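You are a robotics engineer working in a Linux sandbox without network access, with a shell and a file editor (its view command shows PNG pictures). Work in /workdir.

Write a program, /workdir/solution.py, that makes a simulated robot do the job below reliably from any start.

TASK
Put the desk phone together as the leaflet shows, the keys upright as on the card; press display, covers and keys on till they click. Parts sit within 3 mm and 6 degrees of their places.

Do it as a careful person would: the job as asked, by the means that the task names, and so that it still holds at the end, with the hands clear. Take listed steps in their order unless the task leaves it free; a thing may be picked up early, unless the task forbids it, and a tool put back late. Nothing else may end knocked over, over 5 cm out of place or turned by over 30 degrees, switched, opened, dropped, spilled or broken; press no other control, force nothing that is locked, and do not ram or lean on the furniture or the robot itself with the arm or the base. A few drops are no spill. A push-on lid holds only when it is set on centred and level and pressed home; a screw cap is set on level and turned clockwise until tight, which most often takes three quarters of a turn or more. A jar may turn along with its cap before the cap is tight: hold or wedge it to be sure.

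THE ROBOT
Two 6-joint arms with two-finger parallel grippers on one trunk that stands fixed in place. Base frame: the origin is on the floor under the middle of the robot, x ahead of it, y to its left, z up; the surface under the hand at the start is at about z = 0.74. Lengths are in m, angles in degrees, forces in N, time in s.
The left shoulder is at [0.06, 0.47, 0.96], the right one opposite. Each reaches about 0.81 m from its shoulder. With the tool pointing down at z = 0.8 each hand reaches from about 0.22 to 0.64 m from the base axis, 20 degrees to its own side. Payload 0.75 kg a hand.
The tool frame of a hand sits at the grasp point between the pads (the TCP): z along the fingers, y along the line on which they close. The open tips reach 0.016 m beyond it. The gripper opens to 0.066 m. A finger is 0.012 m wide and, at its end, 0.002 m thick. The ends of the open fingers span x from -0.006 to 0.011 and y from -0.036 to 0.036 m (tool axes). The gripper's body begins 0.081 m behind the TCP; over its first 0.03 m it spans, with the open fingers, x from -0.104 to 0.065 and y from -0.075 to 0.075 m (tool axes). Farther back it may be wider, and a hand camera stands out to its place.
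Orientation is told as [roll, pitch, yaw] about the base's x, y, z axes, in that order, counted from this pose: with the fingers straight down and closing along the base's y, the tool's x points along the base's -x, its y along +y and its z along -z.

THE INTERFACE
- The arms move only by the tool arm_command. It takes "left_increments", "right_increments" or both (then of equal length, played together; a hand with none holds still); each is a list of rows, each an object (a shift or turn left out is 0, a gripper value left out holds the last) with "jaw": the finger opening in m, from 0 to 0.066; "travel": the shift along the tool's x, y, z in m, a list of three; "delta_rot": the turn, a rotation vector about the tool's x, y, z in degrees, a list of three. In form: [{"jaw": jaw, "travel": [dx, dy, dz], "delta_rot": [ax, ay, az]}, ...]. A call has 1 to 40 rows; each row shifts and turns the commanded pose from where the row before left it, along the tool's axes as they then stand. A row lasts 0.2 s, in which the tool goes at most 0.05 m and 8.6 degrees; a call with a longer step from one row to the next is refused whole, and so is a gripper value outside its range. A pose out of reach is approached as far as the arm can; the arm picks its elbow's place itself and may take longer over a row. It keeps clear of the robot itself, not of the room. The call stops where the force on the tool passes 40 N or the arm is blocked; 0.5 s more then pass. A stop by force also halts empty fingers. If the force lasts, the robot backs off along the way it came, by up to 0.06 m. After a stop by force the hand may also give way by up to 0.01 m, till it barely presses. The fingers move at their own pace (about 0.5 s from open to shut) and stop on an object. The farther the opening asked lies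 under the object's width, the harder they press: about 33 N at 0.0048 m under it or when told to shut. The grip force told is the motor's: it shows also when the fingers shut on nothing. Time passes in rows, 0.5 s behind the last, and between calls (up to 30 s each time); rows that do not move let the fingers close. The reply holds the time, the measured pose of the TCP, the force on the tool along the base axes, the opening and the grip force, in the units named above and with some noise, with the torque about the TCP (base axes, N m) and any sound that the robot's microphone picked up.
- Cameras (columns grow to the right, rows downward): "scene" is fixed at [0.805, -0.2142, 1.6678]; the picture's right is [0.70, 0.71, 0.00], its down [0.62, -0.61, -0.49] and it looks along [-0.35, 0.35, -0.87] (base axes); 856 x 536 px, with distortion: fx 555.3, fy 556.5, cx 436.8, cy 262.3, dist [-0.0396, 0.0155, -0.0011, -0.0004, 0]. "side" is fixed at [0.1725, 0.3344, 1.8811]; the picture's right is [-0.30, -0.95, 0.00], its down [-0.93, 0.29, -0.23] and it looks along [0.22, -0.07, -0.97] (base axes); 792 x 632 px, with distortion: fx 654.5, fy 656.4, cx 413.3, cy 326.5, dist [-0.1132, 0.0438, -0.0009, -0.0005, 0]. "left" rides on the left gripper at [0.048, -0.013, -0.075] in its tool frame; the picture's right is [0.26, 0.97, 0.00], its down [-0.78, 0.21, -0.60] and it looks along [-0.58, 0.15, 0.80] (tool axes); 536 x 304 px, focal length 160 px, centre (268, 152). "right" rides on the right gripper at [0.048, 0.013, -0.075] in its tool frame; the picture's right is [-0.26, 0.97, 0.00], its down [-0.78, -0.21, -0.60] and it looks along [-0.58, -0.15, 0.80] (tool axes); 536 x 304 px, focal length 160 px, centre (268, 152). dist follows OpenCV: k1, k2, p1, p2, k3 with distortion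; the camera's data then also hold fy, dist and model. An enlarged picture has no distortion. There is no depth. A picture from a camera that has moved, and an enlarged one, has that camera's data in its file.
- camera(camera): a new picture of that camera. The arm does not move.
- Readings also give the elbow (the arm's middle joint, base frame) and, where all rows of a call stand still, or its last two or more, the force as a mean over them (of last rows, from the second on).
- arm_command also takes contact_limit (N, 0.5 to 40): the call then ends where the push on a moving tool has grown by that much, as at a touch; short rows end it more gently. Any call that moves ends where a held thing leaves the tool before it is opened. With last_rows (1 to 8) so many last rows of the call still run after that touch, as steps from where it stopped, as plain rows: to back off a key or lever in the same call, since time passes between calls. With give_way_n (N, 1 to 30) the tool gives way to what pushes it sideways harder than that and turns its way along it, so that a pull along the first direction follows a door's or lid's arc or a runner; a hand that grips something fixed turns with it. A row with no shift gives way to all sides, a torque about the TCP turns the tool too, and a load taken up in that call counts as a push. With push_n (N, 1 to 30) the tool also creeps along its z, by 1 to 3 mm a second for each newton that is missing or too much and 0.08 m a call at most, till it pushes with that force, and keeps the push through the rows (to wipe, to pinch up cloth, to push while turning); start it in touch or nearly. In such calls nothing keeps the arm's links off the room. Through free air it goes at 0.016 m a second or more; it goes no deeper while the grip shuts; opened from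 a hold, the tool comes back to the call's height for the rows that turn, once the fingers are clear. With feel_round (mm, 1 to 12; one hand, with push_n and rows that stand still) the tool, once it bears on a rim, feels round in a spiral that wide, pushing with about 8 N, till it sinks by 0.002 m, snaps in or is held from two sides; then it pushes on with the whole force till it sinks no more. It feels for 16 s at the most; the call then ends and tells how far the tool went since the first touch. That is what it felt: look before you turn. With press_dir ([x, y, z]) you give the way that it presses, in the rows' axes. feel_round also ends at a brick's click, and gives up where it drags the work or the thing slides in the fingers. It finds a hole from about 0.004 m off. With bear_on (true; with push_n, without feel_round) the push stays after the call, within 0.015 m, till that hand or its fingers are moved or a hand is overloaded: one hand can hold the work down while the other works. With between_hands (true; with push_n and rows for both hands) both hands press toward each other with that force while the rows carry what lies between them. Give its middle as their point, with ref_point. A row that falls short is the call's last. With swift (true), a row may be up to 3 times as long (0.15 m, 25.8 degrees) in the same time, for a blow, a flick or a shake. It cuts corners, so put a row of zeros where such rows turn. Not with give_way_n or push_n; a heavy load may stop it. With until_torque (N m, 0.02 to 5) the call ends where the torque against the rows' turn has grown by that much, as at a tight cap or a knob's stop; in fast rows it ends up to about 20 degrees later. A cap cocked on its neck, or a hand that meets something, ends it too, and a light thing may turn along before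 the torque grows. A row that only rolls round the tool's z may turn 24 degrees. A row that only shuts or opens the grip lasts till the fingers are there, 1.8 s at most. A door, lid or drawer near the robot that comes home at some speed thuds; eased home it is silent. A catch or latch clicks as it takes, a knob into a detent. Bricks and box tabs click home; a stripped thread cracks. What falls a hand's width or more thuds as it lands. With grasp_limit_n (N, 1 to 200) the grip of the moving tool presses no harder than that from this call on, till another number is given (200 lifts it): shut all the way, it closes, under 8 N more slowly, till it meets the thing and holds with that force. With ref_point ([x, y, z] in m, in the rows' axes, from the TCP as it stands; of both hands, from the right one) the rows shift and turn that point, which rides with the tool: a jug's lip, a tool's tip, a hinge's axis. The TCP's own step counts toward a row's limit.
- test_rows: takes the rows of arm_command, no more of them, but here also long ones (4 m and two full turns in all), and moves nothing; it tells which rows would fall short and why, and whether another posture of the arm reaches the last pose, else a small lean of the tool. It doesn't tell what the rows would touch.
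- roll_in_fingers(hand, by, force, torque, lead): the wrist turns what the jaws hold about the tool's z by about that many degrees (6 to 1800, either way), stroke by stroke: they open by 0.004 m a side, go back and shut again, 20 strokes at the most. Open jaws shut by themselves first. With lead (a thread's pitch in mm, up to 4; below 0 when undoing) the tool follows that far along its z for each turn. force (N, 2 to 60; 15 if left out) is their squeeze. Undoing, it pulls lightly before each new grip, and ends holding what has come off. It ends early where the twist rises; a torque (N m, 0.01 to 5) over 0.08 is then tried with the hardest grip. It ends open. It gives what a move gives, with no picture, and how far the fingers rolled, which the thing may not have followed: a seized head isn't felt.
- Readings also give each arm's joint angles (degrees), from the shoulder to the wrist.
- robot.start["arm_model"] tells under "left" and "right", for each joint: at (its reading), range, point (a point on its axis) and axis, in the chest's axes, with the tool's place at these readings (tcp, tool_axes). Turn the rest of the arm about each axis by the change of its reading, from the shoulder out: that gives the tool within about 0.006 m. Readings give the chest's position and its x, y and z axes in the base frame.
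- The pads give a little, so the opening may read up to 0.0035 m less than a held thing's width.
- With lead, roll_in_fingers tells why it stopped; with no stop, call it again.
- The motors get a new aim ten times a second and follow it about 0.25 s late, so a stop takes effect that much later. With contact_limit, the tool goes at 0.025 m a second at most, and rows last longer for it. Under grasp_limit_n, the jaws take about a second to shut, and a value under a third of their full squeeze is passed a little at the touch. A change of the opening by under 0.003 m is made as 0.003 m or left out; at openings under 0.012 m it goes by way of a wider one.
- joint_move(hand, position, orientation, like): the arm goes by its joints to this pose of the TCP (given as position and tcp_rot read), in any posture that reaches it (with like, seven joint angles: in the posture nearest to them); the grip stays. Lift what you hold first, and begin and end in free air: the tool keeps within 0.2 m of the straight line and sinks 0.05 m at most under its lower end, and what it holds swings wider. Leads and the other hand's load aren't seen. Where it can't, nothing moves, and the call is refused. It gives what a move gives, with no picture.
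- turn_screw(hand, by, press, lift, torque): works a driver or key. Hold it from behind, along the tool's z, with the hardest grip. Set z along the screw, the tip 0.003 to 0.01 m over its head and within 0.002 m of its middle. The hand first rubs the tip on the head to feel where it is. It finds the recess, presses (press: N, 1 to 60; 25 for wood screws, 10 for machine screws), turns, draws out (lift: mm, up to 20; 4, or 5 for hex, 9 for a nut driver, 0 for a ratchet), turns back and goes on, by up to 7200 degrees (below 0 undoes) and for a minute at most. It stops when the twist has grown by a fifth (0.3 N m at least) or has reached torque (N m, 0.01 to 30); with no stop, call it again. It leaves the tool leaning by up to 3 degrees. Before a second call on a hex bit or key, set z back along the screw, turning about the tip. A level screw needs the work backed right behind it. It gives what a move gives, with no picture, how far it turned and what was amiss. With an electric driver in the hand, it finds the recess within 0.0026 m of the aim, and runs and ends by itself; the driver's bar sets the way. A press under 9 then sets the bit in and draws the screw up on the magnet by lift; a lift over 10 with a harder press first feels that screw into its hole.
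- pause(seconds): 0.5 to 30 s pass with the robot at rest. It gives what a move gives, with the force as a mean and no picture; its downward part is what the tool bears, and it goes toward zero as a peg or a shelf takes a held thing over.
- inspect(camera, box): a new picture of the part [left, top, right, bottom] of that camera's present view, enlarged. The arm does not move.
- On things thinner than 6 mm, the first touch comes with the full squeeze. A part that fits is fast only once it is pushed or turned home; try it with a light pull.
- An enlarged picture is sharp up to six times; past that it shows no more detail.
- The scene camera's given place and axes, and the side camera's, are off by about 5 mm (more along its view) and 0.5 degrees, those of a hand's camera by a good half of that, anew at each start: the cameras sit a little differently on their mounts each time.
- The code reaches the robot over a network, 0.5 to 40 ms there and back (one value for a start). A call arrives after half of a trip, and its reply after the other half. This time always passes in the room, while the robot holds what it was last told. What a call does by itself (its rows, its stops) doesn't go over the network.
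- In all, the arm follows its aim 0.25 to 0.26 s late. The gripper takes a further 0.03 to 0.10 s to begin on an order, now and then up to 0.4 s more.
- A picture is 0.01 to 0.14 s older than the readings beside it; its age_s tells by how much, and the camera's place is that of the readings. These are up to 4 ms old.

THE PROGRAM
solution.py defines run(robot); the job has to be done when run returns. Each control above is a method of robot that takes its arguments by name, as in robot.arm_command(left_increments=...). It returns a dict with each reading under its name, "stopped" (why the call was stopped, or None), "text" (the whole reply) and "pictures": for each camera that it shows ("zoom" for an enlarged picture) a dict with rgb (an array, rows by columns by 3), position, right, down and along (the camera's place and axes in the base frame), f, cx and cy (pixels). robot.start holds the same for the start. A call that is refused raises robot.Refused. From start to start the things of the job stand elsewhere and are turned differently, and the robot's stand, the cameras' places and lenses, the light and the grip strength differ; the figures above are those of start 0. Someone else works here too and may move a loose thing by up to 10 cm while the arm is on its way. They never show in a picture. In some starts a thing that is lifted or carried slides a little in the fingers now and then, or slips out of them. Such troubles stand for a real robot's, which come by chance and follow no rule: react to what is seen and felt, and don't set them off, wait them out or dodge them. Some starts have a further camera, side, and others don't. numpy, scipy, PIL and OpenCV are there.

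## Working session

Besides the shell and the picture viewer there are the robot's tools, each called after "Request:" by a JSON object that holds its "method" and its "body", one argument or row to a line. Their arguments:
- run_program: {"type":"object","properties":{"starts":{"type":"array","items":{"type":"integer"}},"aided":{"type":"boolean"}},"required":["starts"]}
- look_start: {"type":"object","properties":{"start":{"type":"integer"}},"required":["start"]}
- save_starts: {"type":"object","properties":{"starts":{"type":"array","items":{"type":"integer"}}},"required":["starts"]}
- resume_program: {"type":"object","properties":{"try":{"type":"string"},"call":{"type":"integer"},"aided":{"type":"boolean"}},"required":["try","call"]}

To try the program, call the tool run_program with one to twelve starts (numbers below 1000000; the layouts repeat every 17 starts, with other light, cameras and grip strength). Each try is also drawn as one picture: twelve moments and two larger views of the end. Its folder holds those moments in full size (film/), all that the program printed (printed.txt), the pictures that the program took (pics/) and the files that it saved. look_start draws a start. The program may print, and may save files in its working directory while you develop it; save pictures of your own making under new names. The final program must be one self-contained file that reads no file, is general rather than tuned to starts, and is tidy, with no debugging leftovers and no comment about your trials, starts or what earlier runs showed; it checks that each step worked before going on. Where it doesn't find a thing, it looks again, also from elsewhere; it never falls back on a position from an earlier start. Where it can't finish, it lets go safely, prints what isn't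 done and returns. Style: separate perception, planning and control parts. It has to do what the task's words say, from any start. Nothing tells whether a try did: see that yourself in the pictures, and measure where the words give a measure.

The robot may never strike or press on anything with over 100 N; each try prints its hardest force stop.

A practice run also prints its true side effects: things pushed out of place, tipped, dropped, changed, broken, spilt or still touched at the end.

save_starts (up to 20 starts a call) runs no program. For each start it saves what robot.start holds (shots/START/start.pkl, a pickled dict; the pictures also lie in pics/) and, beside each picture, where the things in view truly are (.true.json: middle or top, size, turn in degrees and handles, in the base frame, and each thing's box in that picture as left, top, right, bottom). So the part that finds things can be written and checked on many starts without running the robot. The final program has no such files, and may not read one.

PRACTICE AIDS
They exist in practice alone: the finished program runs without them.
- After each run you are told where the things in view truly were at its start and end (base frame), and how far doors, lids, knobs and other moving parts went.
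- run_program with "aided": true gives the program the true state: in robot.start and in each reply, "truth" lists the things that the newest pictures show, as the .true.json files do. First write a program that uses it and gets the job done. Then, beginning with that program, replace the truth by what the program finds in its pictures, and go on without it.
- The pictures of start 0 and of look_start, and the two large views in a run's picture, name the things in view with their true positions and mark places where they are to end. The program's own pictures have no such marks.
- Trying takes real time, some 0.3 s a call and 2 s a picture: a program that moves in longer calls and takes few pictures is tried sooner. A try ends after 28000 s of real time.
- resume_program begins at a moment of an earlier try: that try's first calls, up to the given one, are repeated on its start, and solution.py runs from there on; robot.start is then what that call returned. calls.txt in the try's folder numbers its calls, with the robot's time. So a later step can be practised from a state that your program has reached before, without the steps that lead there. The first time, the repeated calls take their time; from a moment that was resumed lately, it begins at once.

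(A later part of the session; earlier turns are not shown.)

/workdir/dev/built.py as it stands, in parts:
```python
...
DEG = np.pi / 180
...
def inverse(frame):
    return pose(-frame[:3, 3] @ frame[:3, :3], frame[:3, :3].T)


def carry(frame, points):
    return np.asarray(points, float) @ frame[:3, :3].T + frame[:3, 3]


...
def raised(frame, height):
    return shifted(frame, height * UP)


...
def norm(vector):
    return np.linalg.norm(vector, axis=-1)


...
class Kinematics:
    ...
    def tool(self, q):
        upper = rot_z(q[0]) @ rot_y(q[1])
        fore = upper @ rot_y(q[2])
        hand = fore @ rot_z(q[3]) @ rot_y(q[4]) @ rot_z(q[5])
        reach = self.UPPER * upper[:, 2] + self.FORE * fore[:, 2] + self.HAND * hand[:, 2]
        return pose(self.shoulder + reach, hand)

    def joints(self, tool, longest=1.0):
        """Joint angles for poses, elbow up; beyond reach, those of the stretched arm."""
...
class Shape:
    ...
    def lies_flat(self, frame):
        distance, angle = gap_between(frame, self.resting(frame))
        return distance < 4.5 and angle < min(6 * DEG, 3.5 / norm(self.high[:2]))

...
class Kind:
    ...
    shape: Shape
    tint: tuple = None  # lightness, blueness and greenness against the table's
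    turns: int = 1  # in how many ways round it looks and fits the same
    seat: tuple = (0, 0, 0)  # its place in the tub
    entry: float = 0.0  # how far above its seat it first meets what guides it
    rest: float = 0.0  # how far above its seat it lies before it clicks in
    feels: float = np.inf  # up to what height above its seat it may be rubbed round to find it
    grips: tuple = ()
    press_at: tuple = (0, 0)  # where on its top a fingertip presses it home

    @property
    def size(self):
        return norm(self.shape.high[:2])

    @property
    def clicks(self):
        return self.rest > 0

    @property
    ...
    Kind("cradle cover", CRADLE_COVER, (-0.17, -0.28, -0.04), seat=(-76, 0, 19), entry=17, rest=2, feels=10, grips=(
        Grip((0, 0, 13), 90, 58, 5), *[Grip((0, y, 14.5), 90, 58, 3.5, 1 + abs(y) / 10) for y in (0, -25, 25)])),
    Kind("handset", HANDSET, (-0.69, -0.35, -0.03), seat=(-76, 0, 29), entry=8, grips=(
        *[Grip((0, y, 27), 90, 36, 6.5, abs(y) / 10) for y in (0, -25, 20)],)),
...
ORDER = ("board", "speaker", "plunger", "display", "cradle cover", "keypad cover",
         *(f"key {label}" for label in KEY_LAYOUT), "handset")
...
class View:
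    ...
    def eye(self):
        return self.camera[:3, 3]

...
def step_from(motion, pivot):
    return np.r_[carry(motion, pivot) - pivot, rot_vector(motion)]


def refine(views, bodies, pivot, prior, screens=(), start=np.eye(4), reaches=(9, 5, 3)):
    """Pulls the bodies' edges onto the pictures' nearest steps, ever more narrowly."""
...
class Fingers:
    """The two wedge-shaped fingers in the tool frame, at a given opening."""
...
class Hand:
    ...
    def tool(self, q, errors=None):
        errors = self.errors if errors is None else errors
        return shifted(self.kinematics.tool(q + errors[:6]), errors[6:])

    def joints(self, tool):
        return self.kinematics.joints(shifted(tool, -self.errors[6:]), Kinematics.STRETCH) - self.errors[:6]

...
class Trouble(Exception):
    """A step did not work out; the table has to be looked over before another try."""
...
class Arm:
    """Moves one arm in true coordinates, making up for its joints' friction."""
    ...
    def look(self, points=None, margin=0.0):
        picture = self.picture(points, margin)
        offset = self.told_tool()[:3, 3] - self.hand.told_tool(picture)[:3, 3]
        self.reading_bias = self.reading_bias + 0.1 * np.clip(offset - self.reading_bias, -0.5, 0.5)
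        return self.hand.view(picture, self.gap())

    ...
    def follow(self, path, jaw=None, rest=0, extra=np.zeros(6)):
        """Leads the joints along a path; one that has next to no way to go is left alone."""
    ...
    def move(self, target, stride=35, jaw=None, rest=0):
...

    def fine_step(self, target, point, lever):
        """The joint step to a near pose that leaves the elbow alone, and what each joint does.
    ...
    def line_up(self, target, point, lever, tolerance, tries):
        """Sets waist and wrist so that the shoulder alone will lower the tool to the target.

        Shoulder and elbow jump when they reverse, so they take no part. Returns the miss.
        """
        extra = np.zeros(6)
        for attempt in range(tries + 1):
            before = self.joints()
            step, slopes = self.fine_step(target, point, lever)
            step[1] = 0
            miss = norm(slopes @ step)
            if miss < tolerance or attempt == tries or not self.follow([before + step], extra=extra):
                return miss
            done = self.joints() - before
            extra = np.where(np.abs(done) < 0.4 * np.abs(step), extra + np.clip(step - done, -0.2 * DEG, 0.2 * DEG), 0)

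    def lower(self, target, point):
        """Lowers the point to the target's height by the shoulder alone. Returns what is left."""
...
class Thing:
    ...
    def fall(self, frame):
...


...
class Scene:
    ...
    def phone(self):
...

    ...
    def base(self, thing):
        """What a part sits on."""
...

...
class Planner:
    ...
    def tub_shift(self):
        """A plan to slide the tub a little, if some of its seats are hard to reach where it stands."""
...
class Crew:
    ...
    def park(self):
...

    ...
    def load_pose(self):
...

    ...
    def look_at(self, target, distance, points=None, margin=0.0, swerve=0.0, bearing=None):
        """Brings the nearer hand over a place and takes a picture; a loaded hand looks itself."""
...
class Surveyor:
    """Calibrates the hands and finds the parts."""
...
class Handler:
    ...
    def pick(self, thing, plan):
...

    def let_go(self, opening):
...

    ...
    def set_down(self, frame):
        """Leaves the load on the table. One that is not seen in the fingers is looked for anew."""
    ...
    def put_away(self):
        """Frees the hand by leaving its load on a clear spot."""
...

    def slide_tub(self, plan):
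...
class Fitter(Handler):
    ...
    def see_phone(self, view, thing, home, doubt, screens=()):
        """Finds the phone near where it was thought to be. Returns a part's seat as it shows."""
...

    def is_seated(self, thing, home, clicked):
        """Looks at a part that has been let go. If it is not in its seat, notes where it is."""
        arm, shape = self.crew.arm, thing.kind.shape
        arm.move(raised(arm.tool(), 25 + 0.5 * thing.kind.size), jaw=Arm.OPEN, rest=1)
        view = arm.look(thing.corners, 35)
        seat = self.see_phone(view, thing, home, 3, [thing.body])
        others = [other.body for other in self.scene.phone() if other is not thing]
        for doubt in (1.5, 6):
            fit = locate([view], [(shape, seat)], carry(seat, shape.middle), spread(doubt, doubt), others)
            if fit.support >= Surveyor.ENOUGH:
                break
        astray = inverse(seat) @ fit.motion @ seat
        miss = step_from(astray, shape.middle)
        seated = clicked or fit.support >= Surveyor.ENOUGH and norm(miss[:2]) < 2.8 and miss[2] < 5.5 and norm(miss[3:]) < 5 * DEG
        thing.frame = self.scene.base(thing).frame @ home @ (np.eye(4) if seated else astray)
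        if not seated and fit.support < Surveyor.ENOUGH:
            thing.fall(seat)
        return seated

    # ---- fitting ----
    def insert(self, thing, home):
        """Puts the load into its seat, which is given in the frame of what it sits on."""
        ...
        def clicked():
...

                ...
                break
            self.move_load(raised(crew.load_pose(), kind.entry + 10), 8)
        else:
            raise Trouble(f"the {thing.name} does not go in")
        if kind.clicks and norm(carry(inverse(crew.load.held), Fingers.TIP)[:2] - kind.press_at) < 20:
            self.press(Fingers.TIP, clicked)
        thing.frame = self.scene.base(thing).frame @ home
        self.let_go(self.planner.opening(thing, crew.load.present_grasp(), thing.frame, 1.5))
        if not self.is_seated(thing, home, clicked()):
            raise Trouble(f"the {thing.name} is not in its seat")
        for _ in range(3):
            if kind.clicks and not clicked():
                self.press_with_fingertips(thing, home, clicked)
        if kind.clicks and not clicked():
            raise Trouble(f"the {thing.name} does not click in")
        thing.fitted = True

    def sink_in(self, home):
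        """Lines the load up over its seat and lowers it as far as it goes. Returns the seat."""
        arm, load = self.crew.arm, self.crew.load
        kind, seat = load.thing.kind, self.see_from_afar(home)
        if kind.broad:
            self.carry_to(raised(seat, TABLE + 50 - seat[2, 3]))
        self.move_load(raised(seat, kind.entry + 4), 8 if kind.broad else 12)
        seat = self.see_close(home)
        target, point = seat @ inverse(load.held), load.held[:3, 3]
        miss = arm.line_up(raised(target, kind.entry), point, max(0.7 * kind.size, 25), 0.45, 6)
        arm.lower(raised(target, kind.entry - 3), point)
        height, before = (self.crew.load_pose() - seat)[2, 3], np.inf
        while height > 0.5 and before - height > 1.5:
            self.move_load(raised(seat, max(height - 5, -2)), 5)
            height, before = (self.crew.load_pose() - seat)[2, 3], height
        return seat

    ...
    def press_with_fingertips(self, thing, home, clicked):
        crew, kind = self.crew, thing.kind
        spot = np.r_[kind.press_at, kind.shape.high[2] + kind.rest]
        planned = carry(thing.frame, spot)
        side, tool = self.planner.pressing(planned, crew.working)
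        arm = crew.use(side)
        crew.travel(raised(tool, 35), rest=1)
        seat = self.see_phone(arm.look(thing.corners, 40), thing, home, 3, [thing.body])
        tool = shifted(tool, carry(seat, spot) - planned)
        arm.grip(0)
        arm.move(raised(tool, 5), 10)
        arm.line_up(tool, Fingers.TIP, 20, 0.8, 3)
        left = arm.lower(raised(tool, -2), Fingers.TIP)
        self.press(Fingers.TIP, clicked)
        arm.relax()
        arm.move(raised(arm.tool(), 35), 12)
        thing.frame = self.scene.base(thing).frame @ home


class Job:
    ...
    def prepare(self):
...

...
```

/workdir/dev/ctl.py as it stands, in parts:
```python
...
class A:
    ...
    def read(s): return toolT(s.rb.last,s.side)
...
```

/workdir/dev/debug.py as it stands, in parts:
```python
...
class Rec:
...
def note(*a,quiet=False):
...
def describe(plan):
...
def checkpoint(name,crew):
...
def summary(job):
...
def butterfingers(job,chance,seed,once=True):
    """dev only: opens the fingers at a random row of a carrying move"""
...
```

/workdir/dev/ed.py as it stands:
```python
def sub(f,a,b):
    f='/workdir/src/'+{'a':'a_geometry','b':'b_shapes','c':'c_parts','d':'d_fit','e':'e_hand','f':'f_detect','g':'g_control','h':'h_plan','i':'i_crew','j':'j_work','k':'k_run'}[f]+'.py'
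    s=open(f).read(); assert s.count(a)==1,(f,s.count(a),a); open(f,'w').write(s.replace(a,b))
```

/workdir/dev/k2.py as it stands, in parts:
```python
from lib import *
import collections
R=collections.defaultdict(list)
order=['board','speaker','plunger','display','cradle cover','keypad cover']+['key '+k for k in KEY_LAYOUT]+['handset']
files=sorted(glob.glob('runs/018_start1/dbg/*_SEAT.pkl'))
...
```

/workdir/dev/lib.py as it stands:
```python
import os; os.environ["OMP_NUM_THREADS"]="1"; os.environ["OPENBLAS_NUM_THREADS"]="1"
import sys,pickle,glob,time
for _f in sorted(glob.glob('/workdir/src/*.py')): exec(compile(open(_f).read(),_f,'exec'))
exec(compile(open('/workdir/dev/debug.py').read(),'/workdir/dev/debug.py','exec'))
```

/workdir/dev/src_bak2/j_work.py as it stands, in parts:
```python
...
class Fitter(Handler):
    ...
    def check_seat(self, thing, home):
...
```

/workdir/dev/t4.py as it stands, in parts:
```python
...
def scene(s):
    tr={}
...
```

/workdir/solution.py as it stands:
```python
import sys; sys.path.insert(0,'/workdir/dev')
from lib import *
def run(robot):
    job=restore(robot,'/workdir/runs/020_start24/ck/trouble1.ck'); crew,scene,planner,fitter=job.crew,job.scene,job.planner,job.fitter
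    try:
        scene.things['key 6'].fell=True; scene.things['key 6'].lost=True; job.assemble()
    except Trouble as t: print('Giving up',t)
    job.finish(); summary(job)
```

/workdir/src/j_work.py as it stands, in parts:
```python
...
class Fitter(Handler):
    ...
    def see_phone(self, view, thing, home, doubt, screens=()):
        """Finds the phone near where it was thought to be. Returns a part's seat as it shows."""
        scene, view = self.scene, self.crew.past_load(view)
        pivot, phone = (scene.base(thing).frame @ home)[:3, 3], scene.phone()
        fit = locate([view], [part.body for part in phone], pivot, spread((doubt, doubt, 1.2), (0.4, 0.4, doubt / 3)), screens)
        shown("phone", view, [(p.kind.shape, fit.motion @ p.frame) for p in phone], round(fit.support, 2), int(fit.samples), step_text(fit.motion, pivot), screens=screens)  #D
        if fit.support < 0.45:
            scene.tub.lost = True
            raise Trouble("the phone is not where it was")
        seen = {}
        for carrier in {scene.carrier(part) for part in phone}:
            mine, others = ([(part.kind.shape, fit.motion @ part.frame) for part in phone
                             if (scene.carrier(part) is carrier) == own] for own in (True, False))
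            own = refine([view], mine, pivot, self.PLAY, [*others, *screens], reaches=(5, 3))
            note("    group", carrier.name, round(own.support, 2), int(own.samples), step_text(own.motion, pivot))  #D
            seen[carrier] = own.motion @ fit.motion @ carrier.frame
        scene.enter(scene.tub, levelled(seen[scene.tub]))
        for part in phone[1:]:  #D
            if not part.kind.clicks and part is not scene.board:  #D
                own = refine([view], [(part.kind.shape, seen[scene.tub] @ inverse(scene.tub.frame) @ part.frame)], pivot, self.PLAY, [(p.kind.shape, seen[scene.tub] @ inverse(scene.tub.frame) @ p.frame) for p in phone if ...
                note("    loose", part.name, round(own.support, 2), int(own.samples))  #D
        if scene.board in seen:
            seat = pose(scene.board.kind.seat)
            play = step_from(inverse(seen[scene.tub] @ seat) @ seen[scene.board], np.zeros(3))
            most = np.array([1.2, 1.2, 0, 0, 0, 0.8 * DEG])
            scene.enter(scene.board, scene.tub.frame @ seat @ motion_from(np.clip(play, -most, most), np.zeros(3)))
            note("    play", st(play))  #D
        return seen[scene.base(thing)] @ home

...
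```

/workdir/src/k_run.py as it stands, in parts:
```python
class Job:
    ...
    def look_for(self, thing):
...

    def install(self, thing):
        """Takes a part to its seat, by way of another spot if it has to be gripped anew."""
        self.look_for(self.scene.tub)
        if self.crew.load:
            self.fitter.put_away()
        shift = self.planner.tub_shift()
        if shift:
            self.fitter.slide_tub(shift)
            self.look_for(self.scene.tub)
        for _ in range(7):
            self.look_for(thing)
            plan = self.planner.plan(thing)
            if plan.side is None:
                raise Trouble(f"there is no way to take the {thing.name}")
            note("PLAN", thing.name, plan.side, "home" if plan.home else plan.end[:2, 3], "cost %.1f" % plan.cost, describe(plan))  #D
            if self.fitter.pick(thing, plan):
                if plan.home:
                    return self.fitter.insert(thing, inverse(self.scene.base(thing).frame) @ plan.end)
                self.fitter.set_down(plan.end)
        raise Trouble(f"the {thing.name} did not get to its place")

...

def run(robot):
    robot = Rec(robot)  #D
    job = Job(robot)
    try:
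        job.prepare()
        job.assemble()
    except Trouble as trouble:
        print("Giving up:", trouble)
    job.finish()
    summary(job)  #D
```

```bash
cd /workdir; sed -n 150,196p src/b_shapes.py; sed -n 1,60p src/a_geometry.py; cat src/f_detect.py
```

```text
            holes = tuple(replace(h, low=h.low - 99 * UP, high=h.high + 99 * UP)
                          for h in solid.hollows if h.low[2] <= solid.low[2])
            column = replace(solid, low=solid.low - 50 * UP, high=solid.high + 50 * UP, hollows=holes)
            distances.append(column.distance(points))
        return np.min(distances, 0)

    def turned(self, turn):
        """The motion that turns it about its middle."""
        return pose(self.middle - turn @ self.middle, turn)

    def resting(self, frame):
        """The nearest pose in which it lies flat on the table, on whichever face."""
        up = np.eye(3)[np.abs(frame[2, :3]).argmax()] * frame[2, :3]
        up = unit(frame[:3, :3] @ up)
        flat = turned_about(carry(frame, self.middle), unit(np.cross(up, UP)) * np.arccos(min(up[2], 1))) @ frame
        lowest = 0.0 if flat[2, 2] > 0.5 else min(carry(flat, self.corners)[:, 2] - flat[2, 3])
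        return raised(flat, TABLE - lowest - flat[2, 3])

    def lies_flat(self, frame):
        distance, angle = gap_between(frame, self.resting(frame))
        return distance < 4.5 and angle < min(6 * DEG, 3.5 / norm(self.high[:2]))

    def settled(self, frame):
        return self.resting(frame) if self.lies_flat(frame) else frame

    def hides(self, eye, points):
        hidden = np.zeros(len(points), bool)
        for solid in self.solids:
            hidden |= solid.hides(eye, points)
        return hidden

    def edges_from(self, eye):
        """Where each edge sample appears from an eye, a point just off it, its weight and step.

        A softened edge shows where the sight line grazes it, or midway if both faces show.
        """
        sight = unit(eye - self.points)
        a, b = (sight * self.first).sum(1), (sight * self.second).sum(1)
        ridge = self.first + self.second
        grazed = unit(np.cross(self.along, sight))
        grazed *= np.sign((grazed * ridge).sum(1))[:, None]
        both = np.minimum(a, b) > 0.02
        normal = np.where(both[:, None], unit(ridge), grazed)
        points = self.points + self.soft[:, None] * (normal - ridge)
        weight = self.weight * (np.maximum(a, b) > 0.08) * np.where(both & (self.soft > 0), 0.5, 1)
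        return points, self.points + 0.15 * ridge, weight, np.where(both & (self.step == HUE), LIT, self.step)
"""Assembles the desk phone: board, plunger, speaker, display, covers, keys and handset.

Lengths are in millimetres, angles in radians unless a name says degrees; poses are 4 x 4
matrices. The file has five parts: geometry, part models, perception, control, planning.
"""
import contextlib
import copy
import functools
import itertools
from dataclasses import dataclass, field, replace

import cv2
import numpy as np
from scipy.fft import irfft2, rfft2
from scipy.ndimage import minimum_filter1d
from scipy.optimize import least_squares, linear_sum_assignment
from scipy.spatial.transform import Rotation

# ======================================================================================
# Geometry
# ======================================================================================

DEG = np.pi / 180
UP = np.array([0.0, 0.0, 1.0])
FINGERS_DOWN = np.diag([-1.0, 1.0, -1.0])
TABLE = 740.0
QUARTER_TURNS = Rotation.create_group("O").as_matrix().round()


def rot(vector):
    return cv2.Rodrigues(np.asarray(vector, float))[0]


def rot_vector(matrix):
    return Rotation.from_matrix(matrix[:3, :3]).as_rotvec()


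def rot_y(angle):
    c, s = np.cos(angle), np.sin(angle)
    return np.array([[c, 0, s], [0, 1, 0], [-s, 0, c]])


def rot_z(angle):
    c, s = np.cos(angle), np.sin(angle)
    return np.array([[c, -s, 0], [s, c, 0], [0, 0, 1]])


def pose(place=(0, 0, 0), turn=None):
    result = np.eye(4)
    result[:3, 3] = place
    if turn is not None:
        result[:3, :3] = turn
    return result


def poses(places, turns):
    result = np.tile(np.eye(4), (len(places), 1, 1))
    result[:, :3, 3], result[:, :3, :3] = places, turns
    return result



def tints(view, pixels):
    """Lightness, blueness and greenness at pixels, on a scale of ratios."""
    r, g, b = np.moveaxis(np.log(sample(view.rgb, pixels) + np.float32(15)), -1, 0)
    return np.stack([(r + g + b) / 3, b - r, g - (r + b) / 2], -1)


class TableMap:
    """The table from above, merged from many views: where it is bare, and what tints lie on it."""

    CELL = 3.0
    LOW, HIGH = np.array([150.0, -620.0]), np.array([870.0, 916.0])

    def __init__(self, views):
        x, y = np.meshgrid(*(np.arange(a, b, self.CELL) for a, b in zip(self.LOW, self.HIGH)), indexing="ij")
        self.places = np.stack([x, y, np.full_like(x, TABLE + 8)], -1)
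        total, bare, tint = np.zeros(x.shape) + 1e-9, np.zeros(x.shape), np.zeros(self.places.shape)
        for view in views:
            pixels, steep = view.pixels(self.places), unit(view.eye - self.places)[..., 2]
            weight = view.shows(pixels) * (steep > 0.5) * steep**8
            seen = tints(view, pixels)
            near = seen[weight > 0.03]
            if len(near) < 300:
                continue
            blue = near[:, 1] - 2 * np.abs(near[:, 2] - np.median(near[:, 2]))
            seen -= np.median(near[blue > np.percentile(blue, 95) - 0.13], 0)
            unlike = np.hypot(np.minimum(seen[..., 1], 0), 1.3 * seen[..., 2])
            total += weight
            bare += weight * np.clip((0.24 - unlike) / 0.1, 0, 1)
            tint += weight[..., None] * seen
        self.seen = total > 1e-3
        self.taken = np.clip((0.6 - bare / total) / 0.45, 0, 1).astype(np.float32)
        self.tint = (tint / total[..., None]).astype(np.float32)
        self.claimed = np.zeros(x.shape, bool)

    def under(self, shape, frame, margin):
        """The cells that a part's bounds, grown by a margin, lie over."""
        corners = carry(frame, shape.corners + margin * np.sign(shape.corners - shape.middle))
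        cells = (16 * (corners[:, :2] - self.LOW) / self.CELL)[:, ::-1].round().astype(np.int32)
        return cv2.fillConvexPoly(np.zeros(self.taken.shape, np.uint8), cv2.convexHull(cells), 1, shift=4) > 0

    def claim(self, shape, frame):
        self.claimed |= self.under(shape, frame, 4)

    def block(self, shape, frame):
        cells = self.under(shape, frame, 15)
        self.taken[cells], self.claimed[cells] = 1, False

    def candidates(self, shape, tint):
        """Poses at which an unclaimed patch has a part's footprint and tint, best first."""
        size = (shape.high - shape.low)[:2]
        half = int(norm(size) / 2 / self.CELL) + 5
        steps = np.arange(-half, half + 1) * self.CELL
        offsets = np.stack([*np.meshgrid(steps, steps, indexing="ij"), np.zeros((len(steps),) * 2)], -1)
        beyond = (np.abs(offsets[..., :2]) - size / 2).max(-1)
        inside, around = shape.plan_distance(offsets) < -1.5, (beyond > 4) & (beyond < 11)
        pattern = (inside / inside.sum() - around / around.sum()).astype(np.float32)
        taken = np.where(self.claimed, 0, self.taken)
        spectrum = rfft2(np.roll(taken, (-half, -half), (0, 1)))
        best, best_yaw = np.zeros_like(taken), np.zeros_like(taken)
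        for yaw in np.linspace(0, 360, int(max(size) / 3.5), False):
            turned = cv2.warpAffine(pattern, cv2.getRotationMatrix2D((half, half), yaw, 1), pattern.shape)
            score = irfft2(spectrum * rfft2(turned[::-1, ::-1], taken.shape))
            best_yaw[score > best], best = yaw * DEG, np.maximum(score, best)
        found = []
        while len(found) < 30 and best.max() > 0.5:
            cell = np.unravel_index(best.argmax(), best.shape)
            frame = flat_pose(*self.places[cell][:2], TABLE, float(best_yaw[cell]))
            cells = self.under(shape, frame, -2.5)
            seen = np.average(self.tint[cells], 0, taken[cells] + 1e-6)
            unlike = norm((seen - tint) * (0.6, 1, 1)) if tint else 0
            found.append((best[cell] - max(unlike - 0.2, 0), frame))
            best[self.under(shape, frame, min(size) / 2)] = -1
        return [frame for score, frame in sorted(found, key=lambda pair: -pair[0]) if score > 0.4]

    def blocked(self):
        """Cells off the table or under something large that is no part, as the leaflet is."""
        unknown = ((self.taken > 0.5) & ~self.claimed).astype(np.uint8)
        return cv2.morphologyEx(unknown, cv2.MORPH_OPEN, np.ones((9, 9), np.uint8)) > 0

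    def far_edge(self):
        """For each y of the map, the x at which the free top ends on the far side."""
        x = self.places[..., 0]
        return minimum_filter1d(np.where(self.blocked() & (x > 560), x, self.HIGH[0]).min(0), 11)


def read_key(view, frame):
    """A key's name, and its pose turned so that the print is upright; no name if in doubt."""
    y, x = np.mgrid[7.4:-7.4:178j, -6.9:6.9:166j]
    pixels = view.pixels(carry(frame, np.stack([x, y, np.full_like(x, KEY.high[2])], -1)))
    grey = cv2.resize(sample(view.rgb, pixels).astype(np.float32).mean(-1), (83, 89), interpolation=cv2.INTER_AREA)
    paper = cv2.blur(cv2.morphologyEx(grey, cv2.MORPH_CLOSE, np.ones((15, 15), np.uint8)), (7, 7))
    ink = cv2.GaussianBlur(np.clip(0.92 - grey / (paper + 1), 0, 1), (0, 0), 1.2)
    matches = sorted(((cv2.matchTemplate(ink[::way, ::way].copy(), cells, cv2.TM_CCOEFF_NORMED).max(), label, way)
                      for label, cells in key_prints().items() for way in (1, -1)), reverse=True)
    score, label, way = matches[0]
    rival = next(match[0] for match in matches if match[1] != label)
    note("  read", label, way, "%.3f %.3f" % (score, score - rival))  #D
    keep_face(ink[::way, ::way], label, score)  #D
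    sure = score > 0.85 and score - rival > 0.012
    return f"key {label}" if sure else None, frame @ pose(turn=rot_z(np.pi * (way < 0)))
```

```bash
cd /workdir/dev; python3 - <<'E'
from ed import sub
sub('c','''    press_at: tuple = (0, 0)  # where on its top a fingertip presses it home
''','''    press_at: tuple = (0, 0)  # where on its top a fingertip presses it home
    shuts_in: tuple = ()  # the loose parts that it covers
''')
sub('c','''for y in (0, -25, 25)])),
    Kind("handset"''','''for y in (0, -25, 25)]),
         shuts_in=("speaker", "plunger")),
    Kind("handset"''')
sub('j','''        for part in phone[1:]:  #D
            if not part.kind.clicks and part is not scene.board:  #D
                own = refine([view], [(part.kind.shape, seen[scene.tub] @ inverse(scene.tub.frame) @ part.frame)], pivot, self.PLAY, [(p.kind.shape, seen[scene.tub] @ inverse(scene.tub.frame) @ p.frame) for p in phone if p is not part] + list(screens), reaches=(5, 3))  #D
                note("    loose", part.name, round(own.support, 2), int(own.samples))  #D
''','')
sub('j','''    def is_seated(self, thing, home, clicked):
        """Looks at a part that has been let go. If it is not in its seat, notes where it is."""
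        arm, shape = self.crew.arm, thing.kind.shape
        arm.move(raised(arm.tool(), 25 + 0.5 * thing.kind.size), jaw=Arm.OPEN, rest=1)
        view = arm.look(thing.corners, 35)
        seat = self.see_phone(view, thing, home, 3, [thing.body])
''','''    def check_seat(self, view, thing, home, clicked=False):
        """Makes sure that a part lies in its seat. If it does not, notes where it is."""
        shape, seat = thing.kind.shape, self.see_phone(view, thing, home, 3, [thing.body])
''')
sub('j','''        astray = inverse(seat) @ fit.motion @ seat
        miss = step_from(astray, shape.middle)
        seated = clicked or fit.support >= Surveyor.ENOUGH and norm(miss[:2]) < 2.8 and miss[2] < 5.5 and norm(miss[3:]) < 5 * DEG
        thing.frame = self.scene.base(thing).frame @ home @ (np.eye(4) if seated else astray)
        if not seated and fit.support < Surveyor.ENOUGH:
            thing.fall(seat)
        return seated
''','''        miss = step_from(inverse(seat) @ fit.motion @ seat, shape.middle)
        near = norm(miss[:2]) < 2.8 and miss[2] < 5.5 and norm(miss[3:]) < 5 * DEG
        if not clicked and not (fit.support >= Surveyor.ENOUGH and near):
            thing.fall(seat)
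            raise Trouble(f"the {thing.name} is not in its seat")
        thing.frame = self.scene.base(thing).frame @ home

    def check_again(self, thing):
        """Makes sure that a part which only lies in its seat is still there."""
        view = self.crew.look_at(carry(thing.frame, thing.kind.shape.middle), 170, thing.corners, 35)
        if view:
            self.check_seat(view, thing, inverse(self.scene.base(thing).frame) @ thing.frame)
''')
sub('j','''        if not self.is_seated(thing, home, clicked()):
            raise Trouble(f"the {thing.name} is not in its seat")
''','''        crew.arm.move(raised(crew.arm.tool(), 25 + 0.5 * kind.size), jaw=Arm.OPEN, rest=1)
        self.check_seat(crew.arm.look(thing.corners, 35), thing, home, clicked())
''')
sub('j','''        miss = arm.line_up(raised(target, kind.entry), point, max(0.7 * kind.size, 25), 0.45, 6)
        note("  lined up %.2f" % miss, off(self.crew.load_pose(), seat))  #D
''','''        arm.line_up(raised(target, kind.entry), point, max(0.7 * kind.size, 25), 0.45, 6)
        note("  lined up", off(self.crew.load_pose(), seat))  #D
''')
sub('j','''        left = arm.lower(raised(tool, -2), Fingers.TIP)
        note("  fingertips", side, "left %.1f" % left, off(arm.tool(), tool))  #D
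''','''        arm.lower(raised(tool, -2), Fingers.TIP)
        note("  fingertips", side, off(arm.tool(), tool))  #D
''')
sub('g','''        Shoulder and elbow jump when they reverse, so they take no part. Returns the miss.
        """
        extra = np.zeros(6)
        for attempt in range(tries + 1):
            before = self.joints()
            step, slopes = self.fine_step(target, point, lever)
            step[1] = 0
            miss = norm(slopes @ step)
            if miss < tolerance or attempt == tries or not self.follow([before + step], extra=extra):
                return miss
''','''        Shoulder and elbow jump when they reverse, so they take no part.
        """
        extra = np.zeros(6)
        for _ in range(tries):
            before = self.joints()
            step, slopes = self.fine_step(target, point, lever)
            step[1] = 0
            if norm(slopes @ step) < tolerance or not self.follow([before + step], extra=extra):
                return
''')
s=open('../src/k_run.py').read()
a=s.index('    def install(self, thing):'); b=s.index('def run(robot):')
s=s[:a]+'''    def make_ready(self):
        """Sees to it that the hands are empty, and that the tub is known and within easy reach."""
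        self.look_for(self.scene.tub)
        if self.crew.load:
            self.fitter.put_away()
        shift = self.planner.tub_shift()
        if shift:
            self.fitter.slide_tub(shift)
            self.look_for(self.scene.tub)

    def install(self, thing):
        """Takes a part to its seat, by way of other spots if it has to be gripped anew."""
        covered = [self.scene.things[name] for name in thing.kind.shuts_in]
        for _ in range(7):
            self.look_for(thing)
            hides_them = covered and not thing.kind.shape.lies_flat(thing.frame)
            for part in () if hides_them else covered:
                self.fitter.check_again(part)
            plan = self.planner.plan(thing)
            if plan.side is None:
                raise Trouble(f"there is no way to take the {thing.name}")
            note("PLAN", thing.name, plan.side, "home" if plan.home else plan.end[:2, 3], "cost %.1f" % plan.cost, describe(plan))  #D
            if not self.fitter.pick(thing, plan):
                continue
            if not plan.home:
                self.fitter.set_down(plan.end)
            elif hides_them:
                self.fitter.put_away()
            else:
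                self.fitter.insert(thing, inverse(self.scene.base(thing).frame) @ plan.end)
                return
        raise Trouble(f"the {thing.name} did not get to its place")

    def missing(self):
        return [self.scene.things[name] for name in ORDER if not self.scene.things[name].fitted]

    def assemble(self):
        """Fits all parts in order; only a key that gives trouble waits for the other keys."""
        setbacks = collections.Counter()
        while missing := self.missing():
            keys = list(itertools.takewhile(lambda part: part.kind.name == "key", missing))
            thing = min(keys, key=lambda key: setbacks[key] // 2, default=missing[0])
            if setbacks[thing] >= self.TRIES:
                raise Trouble(f"the {thing.name} could not be fitted")
            try:
                self.make_ready()
                self.install(thing)
                checkpoint(thing.name, self.crew)  #D
            except Trouble as trouble:
                note("TROUBLE", trouble)  #D
                checkpoint("trouble%d" % setbacks.total(), self.crew)  #D
                print(f"Setback with the {thing.name}: {trouble}")
                setbacks[thing] += 1

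    def finish(self):
        """Leaves the hands empty and clear of the table, and tells what is done."""
        for _ in range(3):
            with contextlib.suppress(Trouble):
                if self.crew.load:
                    self.fitter.put_away()
                self.crew.park()
        names = ", ".join(thing.name for thing in self.missing())
        print(f"Not fitted: {names}" if names else "The phone is put together.")


'''+s[b:]
open('../src/k_run.py','w').write(s)
sub('a','import contextlib\n','import collections\nimport contextlib\n')
E
cd ..; grep -n "line_up" src/*.py; python3 dev/build.py
```

```text
src/g_control.py:164:    def line_up(self, target, point, lever, tolerance, tries):
src/j_work.py:80:            arm.line_up(target, Fingers.TIP, 30, 0.9, 3)
src/j_work.py:284:        arm.line_up(raised(target, kind.entry), point, max(0.7 * kind.size, 25), 0.45, 6)
src/j_work.py:333:        arm.line_up(tool, Fingers.TIP, 20, 0.8, 3)
undefined set()
unused defs []
unused in edges_from {'eye'}
unused in hides {'eye'}
lines 2453 longest 131
```

```bash
cd /workdir/dev; python3 - <<'E'
from ed import sub
sub('j','''        thing.frame = self.scene.base(thing).frame @ home
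        self.let_go(''','''        thing.frame, thing.fitted = self.scene.base(thing).frame @ home, clicked()
        self.let_go(''')
E
cat > sol_drop.py <<'E'
import sys; sys.path.insert(0,'/workdir/dev')
from lib import *
def run(robot):
    robot=Rec(robot); job=Job(robot)
    seed=int(os.getcwd().split('start')[-1]) if 'start' in os.getcwd() else 0
    butterfingers(job,lambda n:0.25 if n.startswith('key ') else 0.6,seed)
    try:
        job.prepare(); job.assemble()
    except Trouble as t: print('Giving up',t)
    job.finish(); summary(job)
E
cp sol_drop.py ../solution.py
```

```text
(no output)
```

Request:
{"method": "run_program", "body": {
  "starts": [35,36,37,38],
  "aided": true
}}

```text
start 35: the program crashed; ended at 4312 s after 2331 calls; force stops 0; side effects: none; picture: runs/024_start35/film.png
truly, at the start (base frame, m): phone tub middle [0.445, 0.25, 0.752], turned -90.0 degrees; circuit board middle [0.362, 0.461, 0.751], turned -86.0 degrees; phone speaker middle [0.517, 0.081, 0.748], turned 155.0 degrees; hook plunger middle [0.574, 0.314, 0.757], turned 12.0 degrees; spare handset middle [0.483, -0.152, 0.758], turned 71.0 degrees; phone display middle [0.304, 0.144, 0.75], turned -94.0 degrees; cradle cover middle [0.372, 0.679, 0.749], turned -39.0 degrees; keypad cover middle [0.552, 0.492, 0.746], turned 3.0 degrees; eight keycap middle [0.632, 0.133, 0.747], turned 165.0 degrees; star keycap middle [0.389, 0.037, 0.747], turned -11.0 degrees; three keycap middle [0.303, 0.219, 0.747], turned 160.0 degrees; five keycap middle [0.422, 0.075, 0.747], turned 119.0 degrees; pound keycap middle [0.478, -0.046, 0.747], turned -96.0 degrees; one keycap middle [0.36, -0.012, 0.747], turned -172.0 degrees; seven keycap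 middle [0.258, 0.164, 0.747], turned 82.0 degrees; zero keycap middle [0.249, 0.091, 0.747], turned 74.0 degrees
truly, at the end (base frame, m): phone tub middle [0.446, 0.257, 0.752], turned -91.0 degrees; circuit board middle [0.445, 0.227, 0.76], turned -91.0 degrees; phone speaker middle [0.42, 0.333, 0.754], turned -25.0 degrees; hook plunger middle [0.468, 0.332, 0.763], turned 89.0 degrees; spare handset middle [0.483, -0.152, 0.758], turned 71.0 degrees; phone display middle [0.5, 0.226, 0.761], turned 89.0 degrees; cradle cover middle [0.447, 0.333, 0.768], turned -91.0 degrees; keypad cover middle [0.446, 0.228, 0.766], turned -91.0 degrees; eight keycap middle [0.402, 0.24, 0.772], turned -91.0 degrees; star keycap middle [0.379, 0.266, 0.772], turned -91.0 degrees; three keycap middle [0.447, 0.213, 0.772], turned -92.0 degrees; five keycap middle [0.425, 0.24, 0.772], turned -91.0 degrees; pound keycap middle [0.378, 0.214, 0.773], turned -93.0 degrees; one keycap middle [0.448, 0.265, 0.772], turned -91.0 degrees; seven keycap middle [0.402, 0.266, 0.772], turned -91.0 degrees; zero keycap middle [0.379, 0.24, 0.772], turned -91.0 degrees
Setback with the plunger: the plunger has slipped out
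Setback with the keypad cover: the keypad cover has slipped out
Setback with the key 4: the key 4 has slipped out
Setback with the key #: the key # has slipped out
Setback with the key #: the key # is not to be found
Setback with the key #: the key # is not to be found
Traceback (most recent call last):
  File "solution.py", line 8, in run
    job.prepare(); job.assemble()
                   ~~~~~~~~~~~~^^
  File "/workdir/src/k_run.py", line 74, in assemble
    self.install(thing)
    ~~~~~~~~~~~~^^^^^^^
  File "/workdir/src/k_run.py", line 42, in install
    self.look_for(thing)
    ~~~~~~~~~~~~~^^^^^^^
  File "/workdir/src/k_run.py", line 24, in look_for
    self.surveyor.recover(thing)
    ~~~~~~~~~~~~~~~~~~~~~^^^^^^^
  File "/workdir/src/i_crew.py", line 234, in recover
    self.rummage(thing, np.r_[place[:2], TABLE + 15], radius)
    ~~~~~~~~~~~~^^^^^^^^^^^^^^^^^^^^^^^^^^^^^^^^^^^^^^^^^^^^^
  File "/workdir/src/i_crew.py", line 286, in rummage
    frame, half = Verdict(views, shape, best.frame, others, 3, locate).frame, shape.high - shape.middle
                  ~~~~~~~^^^^^^^^^^^^^^^^^^^^^^^^^^^^^^^^^^^^^^^^^^^^^
  File "/workdir/src/d_fit.py", line 292, in __init__
    self.frame = motion_from(np.average([step_from(fit.motion, pivot) for fit in fits], 0, found), pivot) @ frame
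                             ~~~~~~~~~~^^^^^^^^^^^^^^^^^^^^^^^^^^^^^^^^^^^^^^^^^^^^^^^^^^^^^^^^^^
ZeroDivisionError: Weights sum to zero, can't be normalized

start 36: the program ran to its end; ended at 4322 s after 2382 calls; force stops 0; side effects: none; picture: runs/024_start36/film.png
truly, at the start (base frame, m): phone tub middle [0.501, 0.171, 0.752], turned -89.0 degrees; circuit board middle [0.374, 0.394, 0.751], turned -97.0 degrees; phone speaker middle [0.362, 0.522, 0.748], turned -126.0 degrees; hook plunger middle [0.611, -0.052, 0.757], turned 150.0 degrees; spare handset middle [0.627, -0.194, 0.758], turned -38.0 degrees; phone display middle [0.354, 0.061, 0.75], turned -92.0 degrees; cradle cover middle [0.499, 0.577, 0.749], turned -83.0 degrees; keypad cover middle [0.586, 0.388, 0.746], turned 0.0 degrees; eight keycap middle [0.39, -0.212, 0.747], turned -165.0 degrees; star keycap middle [0.4, 0.034, 0.747], turned -168.0 degrees; three keycap middle [0.31, -0.067, 0.747], turned -54.0 degrees; five keycap middle [0.401, -0.004, 0.747], turned 163.0 degrees; pound keycap middle [0.361, -0.05, 0.747], turned 125.0 degrees; one keycap middle [0.535, 0.009, 0.747], turned -95.0 degrees; seven keycap middle [0.569, -0.047, 0.747], turned 47.0 degrees; zero keycap middle [0.385, -0.103, 0.747], turned -88.0 degrees
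truly, at the end (base frame, m): phone tub middle [0.502, 0.168, 0.752], turned -88.0 degrees; circuit board middle [0.503, 0.14, 0.76], turned -88.0 degrees; phone speaker middle [0.47, 0.243, 0.754], turned -33.0 degrees; hook plunger middle [0.519, 0.245, 0.763], turned -88.0 degrees; spare handset middle [0.627, -0.194, 0.758], turned -38.0 degrees; phone display middle [0.558, 0.142, 0.761], turned 93.0 degrees; cradle cover middle [0.499, 0.244, 0.768], turned -88.0 degrees; keypad cover middle [0.503, 0.139, 0.766], turned -88.0 degrees; eight keycap middle [0.459, 0.15, 0.772], turned -88.0 degrees; star keycap middle [0.435, 0.175, 0.772], turned 92.0 degrees; three keycap middle [0.506, 0.126, 0.772], turned -88.0 degrees; five keycap middle [0.482, 0.151, 0.772], turned -87.0 degrees; pound keycap middle [0.437, 0.123, 0.772], turned 92.0 degrees; one keycap middle [0.504, 0.178, 0.772], turned -88.0 degrees; seven keycap middle [0.458, 0.176, 0.772], turned -88.0 degrees; zero keycap middle [0.436, 0.149, 0.772], turned -88.0 degrees
Setback with the board: the board has slipped out
Setback with the display: the display has slipped out
Setback with the cradle cover: the cradle cover has slipped out
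Setback with the key 1: the key 1 has slipped out
Setback with the key 3: the key 3 has slipped out
Setback with the key 5: the key 5 has slipped out
Setback with the key 5: the key 5 is not to be found
Setback with the key 7: the key 7 has slipped out
Setback with the key 9: the key 9 has slipped out
Setback with the key 9: there is no way to take the key 9
Setback with the key 9: there is no way to take the key 9
Setback with the key 9: there is no way to take the key 9
Setback with the key 9: there is no way to take the key 9
Setback with the key 9: there is no way to take the key 9
Setback with the key 9: there is no way to take the key 9
Setback with the key 9: there is no way to take the key 9
Giving up the key 9 could not be fitted
Not fitted: key 9, handset
calls 2382 t=4322 feel 6 fingertips 1 relays 14 cpu 834

start 37: the program ran to its end; ended at 2863 s after 1266 calls; force stops 0; side effects: ph key seven is still touched; picture: runs/024_start37/film.png
truly, at the start (base frame, m): phone tub middle [0.471, 0.194, 0.752], turned -89.0 degrees; circuit board middle [0.391, 0.419, 0.751], turned 79.0 degrees; phone speaker middle [0.34, 0.224, 0.748], turned -2.0 degrees; hook plunger middle [0.3, -0.115, 0.757], turned -77.0 degrees; spare handset middle [0.533, -0.206, 0.758], turned -34.0 degrees; phone display middle [0.334, -0.058, 0.75], turned -4.0 degrees; cradle cover middle [0.404, 0.63, 0.749], turned -72.0 degrees; keypad cover middle [0.622, 0.435, 0.746], turned 7.0 degrees; eight keycap middle [0.552, 0.022, 0.747], turned -13.0 degrees; star keycap middle [0.293, 0.265, 0.747], turned -168.0 degrees; three keycap middle [0.621, 0.139, 0.747], turned -26.0 degrees; five keycap middle [0.484, -0.074, 0.747], turned 146.0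 degrees; pound keycap middle [0.587, -0.043, 0.747], turned 156.0 degrees; one keycap middle [0.62, 0.308, 0.747], turned 67.0 degrees; seven keycap middle [0.426, 0.051, 0.747], turned 129.0 degrees; zero keycap middle [0.34, 0.047, 0.747], turned -117.0 degrees
truly, at the end (base frame, m): phone tub middle [0.48, 0.197, 0.752], turned -90.0 degrees; circuit board middle [0.481, 0.167, 0.76], turned -90.0 degrees; phone speaker middle [0.452, 0.273, 0.754], turned -91.0 degrees; hook plunger middle [0.5, 0.273, 0.763], turned -90.0 degrees; spare handset middle [0.533, -0.206, 0.758], turned -34.0 degrees; phone display middle [0.536, 0.167, 0.761], turned -90.0 degrees; cradle cover middle [0.481, 0.273, 0.768], turned -90.0 degrees; keypad cover middle [0.48, 0.168, 0.766], turned -90.0 degrees; eight keycap middle [0.552, 0.022, 0.747], turned -13.0 degrees; star keycap middle [0.293, 0.265, 0.747], turned -168.0 degrees; three keycap middle [0.483, 0.153, 0.772], turned -90.0 degrees; five keycap middle [0.46, 0.179, 0.772], turned -90.0 degrees; pound keycap middle [0.587, -0.043, 0.747], turned 156.0 degrees; one keycap middle [0.483, 0.205, 0.772], turned -91.0 degrees; seven keycap middle [0.422, 0.044, 0.99], turned 124.0 degrees; zero keycap middle [0.34, 0.047, 0.747], turned -117.0 degrees
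with the key 9: something lies where the key 7 was to be set down
Setback with the key 9: something lies where the key 7 was to be set down
Setback with the key *: the arm was stopped on its way
Setback with the key *: something lies where the key 7 was to be set down
Setback with the key 0: something lies where the key 7 was to be set down
Setback with the key 0: something lies where the key 7 was to be set down
Setback with the key #: something lies where the key 7 was to be set down
Setback with the key #: something lies where the key 7 was to be set down
Setback with the key 7: something lies where the key 7 was to be set down
Setback with the key 7: something lies where the key 7 was to be set down
Setback with the key 8: something lies where the key 7 was to be set down
Setback with the key 8: something lies where the key 7 was to be set down
Setback with the key 9: something lies where the key 7 was to be set down
Setback with the key 9: something lies where the key 7 was to be set down
Setback with the key *: something lies where the key 7 was to be set down
Setback with the key *: something lies where the key 7 was to be set down
Setback with the key 0: something lies where the key 7 was to be set down
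Setback with the key 0: something lies where the key 7 was to be set down
Setback with the key #: something lies where the key 7 was to be set down
Setback with the key #: something lies where the key 7 was to be set down
Setback with the key 7: something lies where the key 7 was to be set down
Setback with the key 7: something lies where the key 7 was to be set down
Setback with the key 8: something lies where the key 7 was to be set down
Setback with the key 8: something lies where the key 7 was to be set down
Setback with the key 9: something lies where the key 7 was to be set down
Setback with the key 9: something lies where the key 7 was to be set down
Setback with the key *: something lies where the key 7 was to be set down
Setback with the key *: something lies where the key 7 was to be set down
Setback with the key 0: something lies where the key 7 was to be set down
Setback with the key 0: something lies where the key 7 was to be set down
Setback with the key #: something lies where the key 7 was to be set down
Setback with the key #: something lies where the key 7 was to be set down
Giving up the key 7 could not be fitted
Not fitted: key 7, key 8, key 9, key *, key 0, key #, handset
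calls 1266 t=2863 feel 6 fingertips 1 relays 100 cpu 254

start 38: the program ran to its end; ended at 1774 s after 1150 calls; force stops 0; side effects: none; picture: runs/024_start38/film.png
truly, at the start (base frame, m): phone tub middle [0.436, 0.286, 0.752], turned 2.0 degrees; circuit board middle [0.337, 0.49, 0.751], turned -97.0 degrees; phone speaker middle [0.283, 0.33, 0.748], turned 14.0 degrees; hook plunger middle [0.264, 0.248, 0.757], turned 64.0 degrees; spare handset middle [0.571, 0.003, 0.758], turned -4.0 degrees; phone display middle [0.271, 0.148, 0.75], turned -96.0 degrees; cradle cover middle [0.339, 0.711, 0.749], turned 173.0 degrees; keypad cover middle [0.562, 0.583, 0.746], turned 0.0 degrees; eight keycap middle [0.51, -0.03, 0.747], turned 26.0 degrees; star keycap middle [0.511, 0.435, 0.747], turned -4.0 degrees; three keycap middle [0.44, 0.049, 0.747], turned -78.0 degrees; five keycap middle [0.305, -0.015, 0.747], turned -144.0 degrees; pound keycap middle [0.493, 0.12, 0.747], turned -21.0 degrees; one keycap middle [0.592, 0.154, 0.747], turned -132.0 degrees; seven keycap middle [0.438, -0.004, 0.747], turned 178.0 degrees; zero keycap middle [0.617, 0.297, 0.747], turned 47.0 degrees
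truly, at the end (base frame, m): phone tub middle [0.439, 0.283, 0.752], turned 4.0 degrees; circuit board middle [0.468, 0.286, 0.76], turned 4.0 degrees; phone speaker middle [0.365, 0.25, 0.754], turned 49.0 degrees; hook plunger middle [0.362, 0.298, 0.763], turned 4.0 degrees; spare handset middle [0.364, 0.278, 0.787], turned 4.0 degrees; phone display middle [0.464, 0.341, 0.761], turned -176.0 degrees; cradle cover middle [0.363, 0.278, 0.768], turned 4.0 degrees; keypad cover middle [0.468, 0.285, 0.767], turned 4.0 degrees; eight keycap middle [0.459, 0.242, 0.772], turned 4.0 degrees; star keycap middle [0.435, 0.217, 0.772], turned 4.0 degrees; three keycap middle [0.482, 0.29, 0.772], turned 5.0 degrees; five keycap middle [0.458, 0.265, 0.772], turned 4.0 degrees; pound keycap middle [0.487, 0.221, 0.772], turned 3.0 degrees; one keycap middle [0.43, 0.286, 0.772], turned 4.0 degrees; seven keycap middle [0.433, 0.24, 0.772], turned 5.0 degrees; zero keycap middle [0.461, 0.219, 0.772], turned 4.0 degrees
Setback with the board: the board has slipped out
Setback with the plunger: the plunger has slipped out
Setback with the display: the display has slipped out
Setback with the cradle cover: the cradle cover has slipped out
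Setback with the keypad cover: the keypad cover has slipped out
Setback with the key 3: the key 3 has slipped out
Setback with the handset: the handset has slipped out
The phone is put together.
calls 1150 t=1774 feel 6 fingertips 1 relays 5 cpu 257
```

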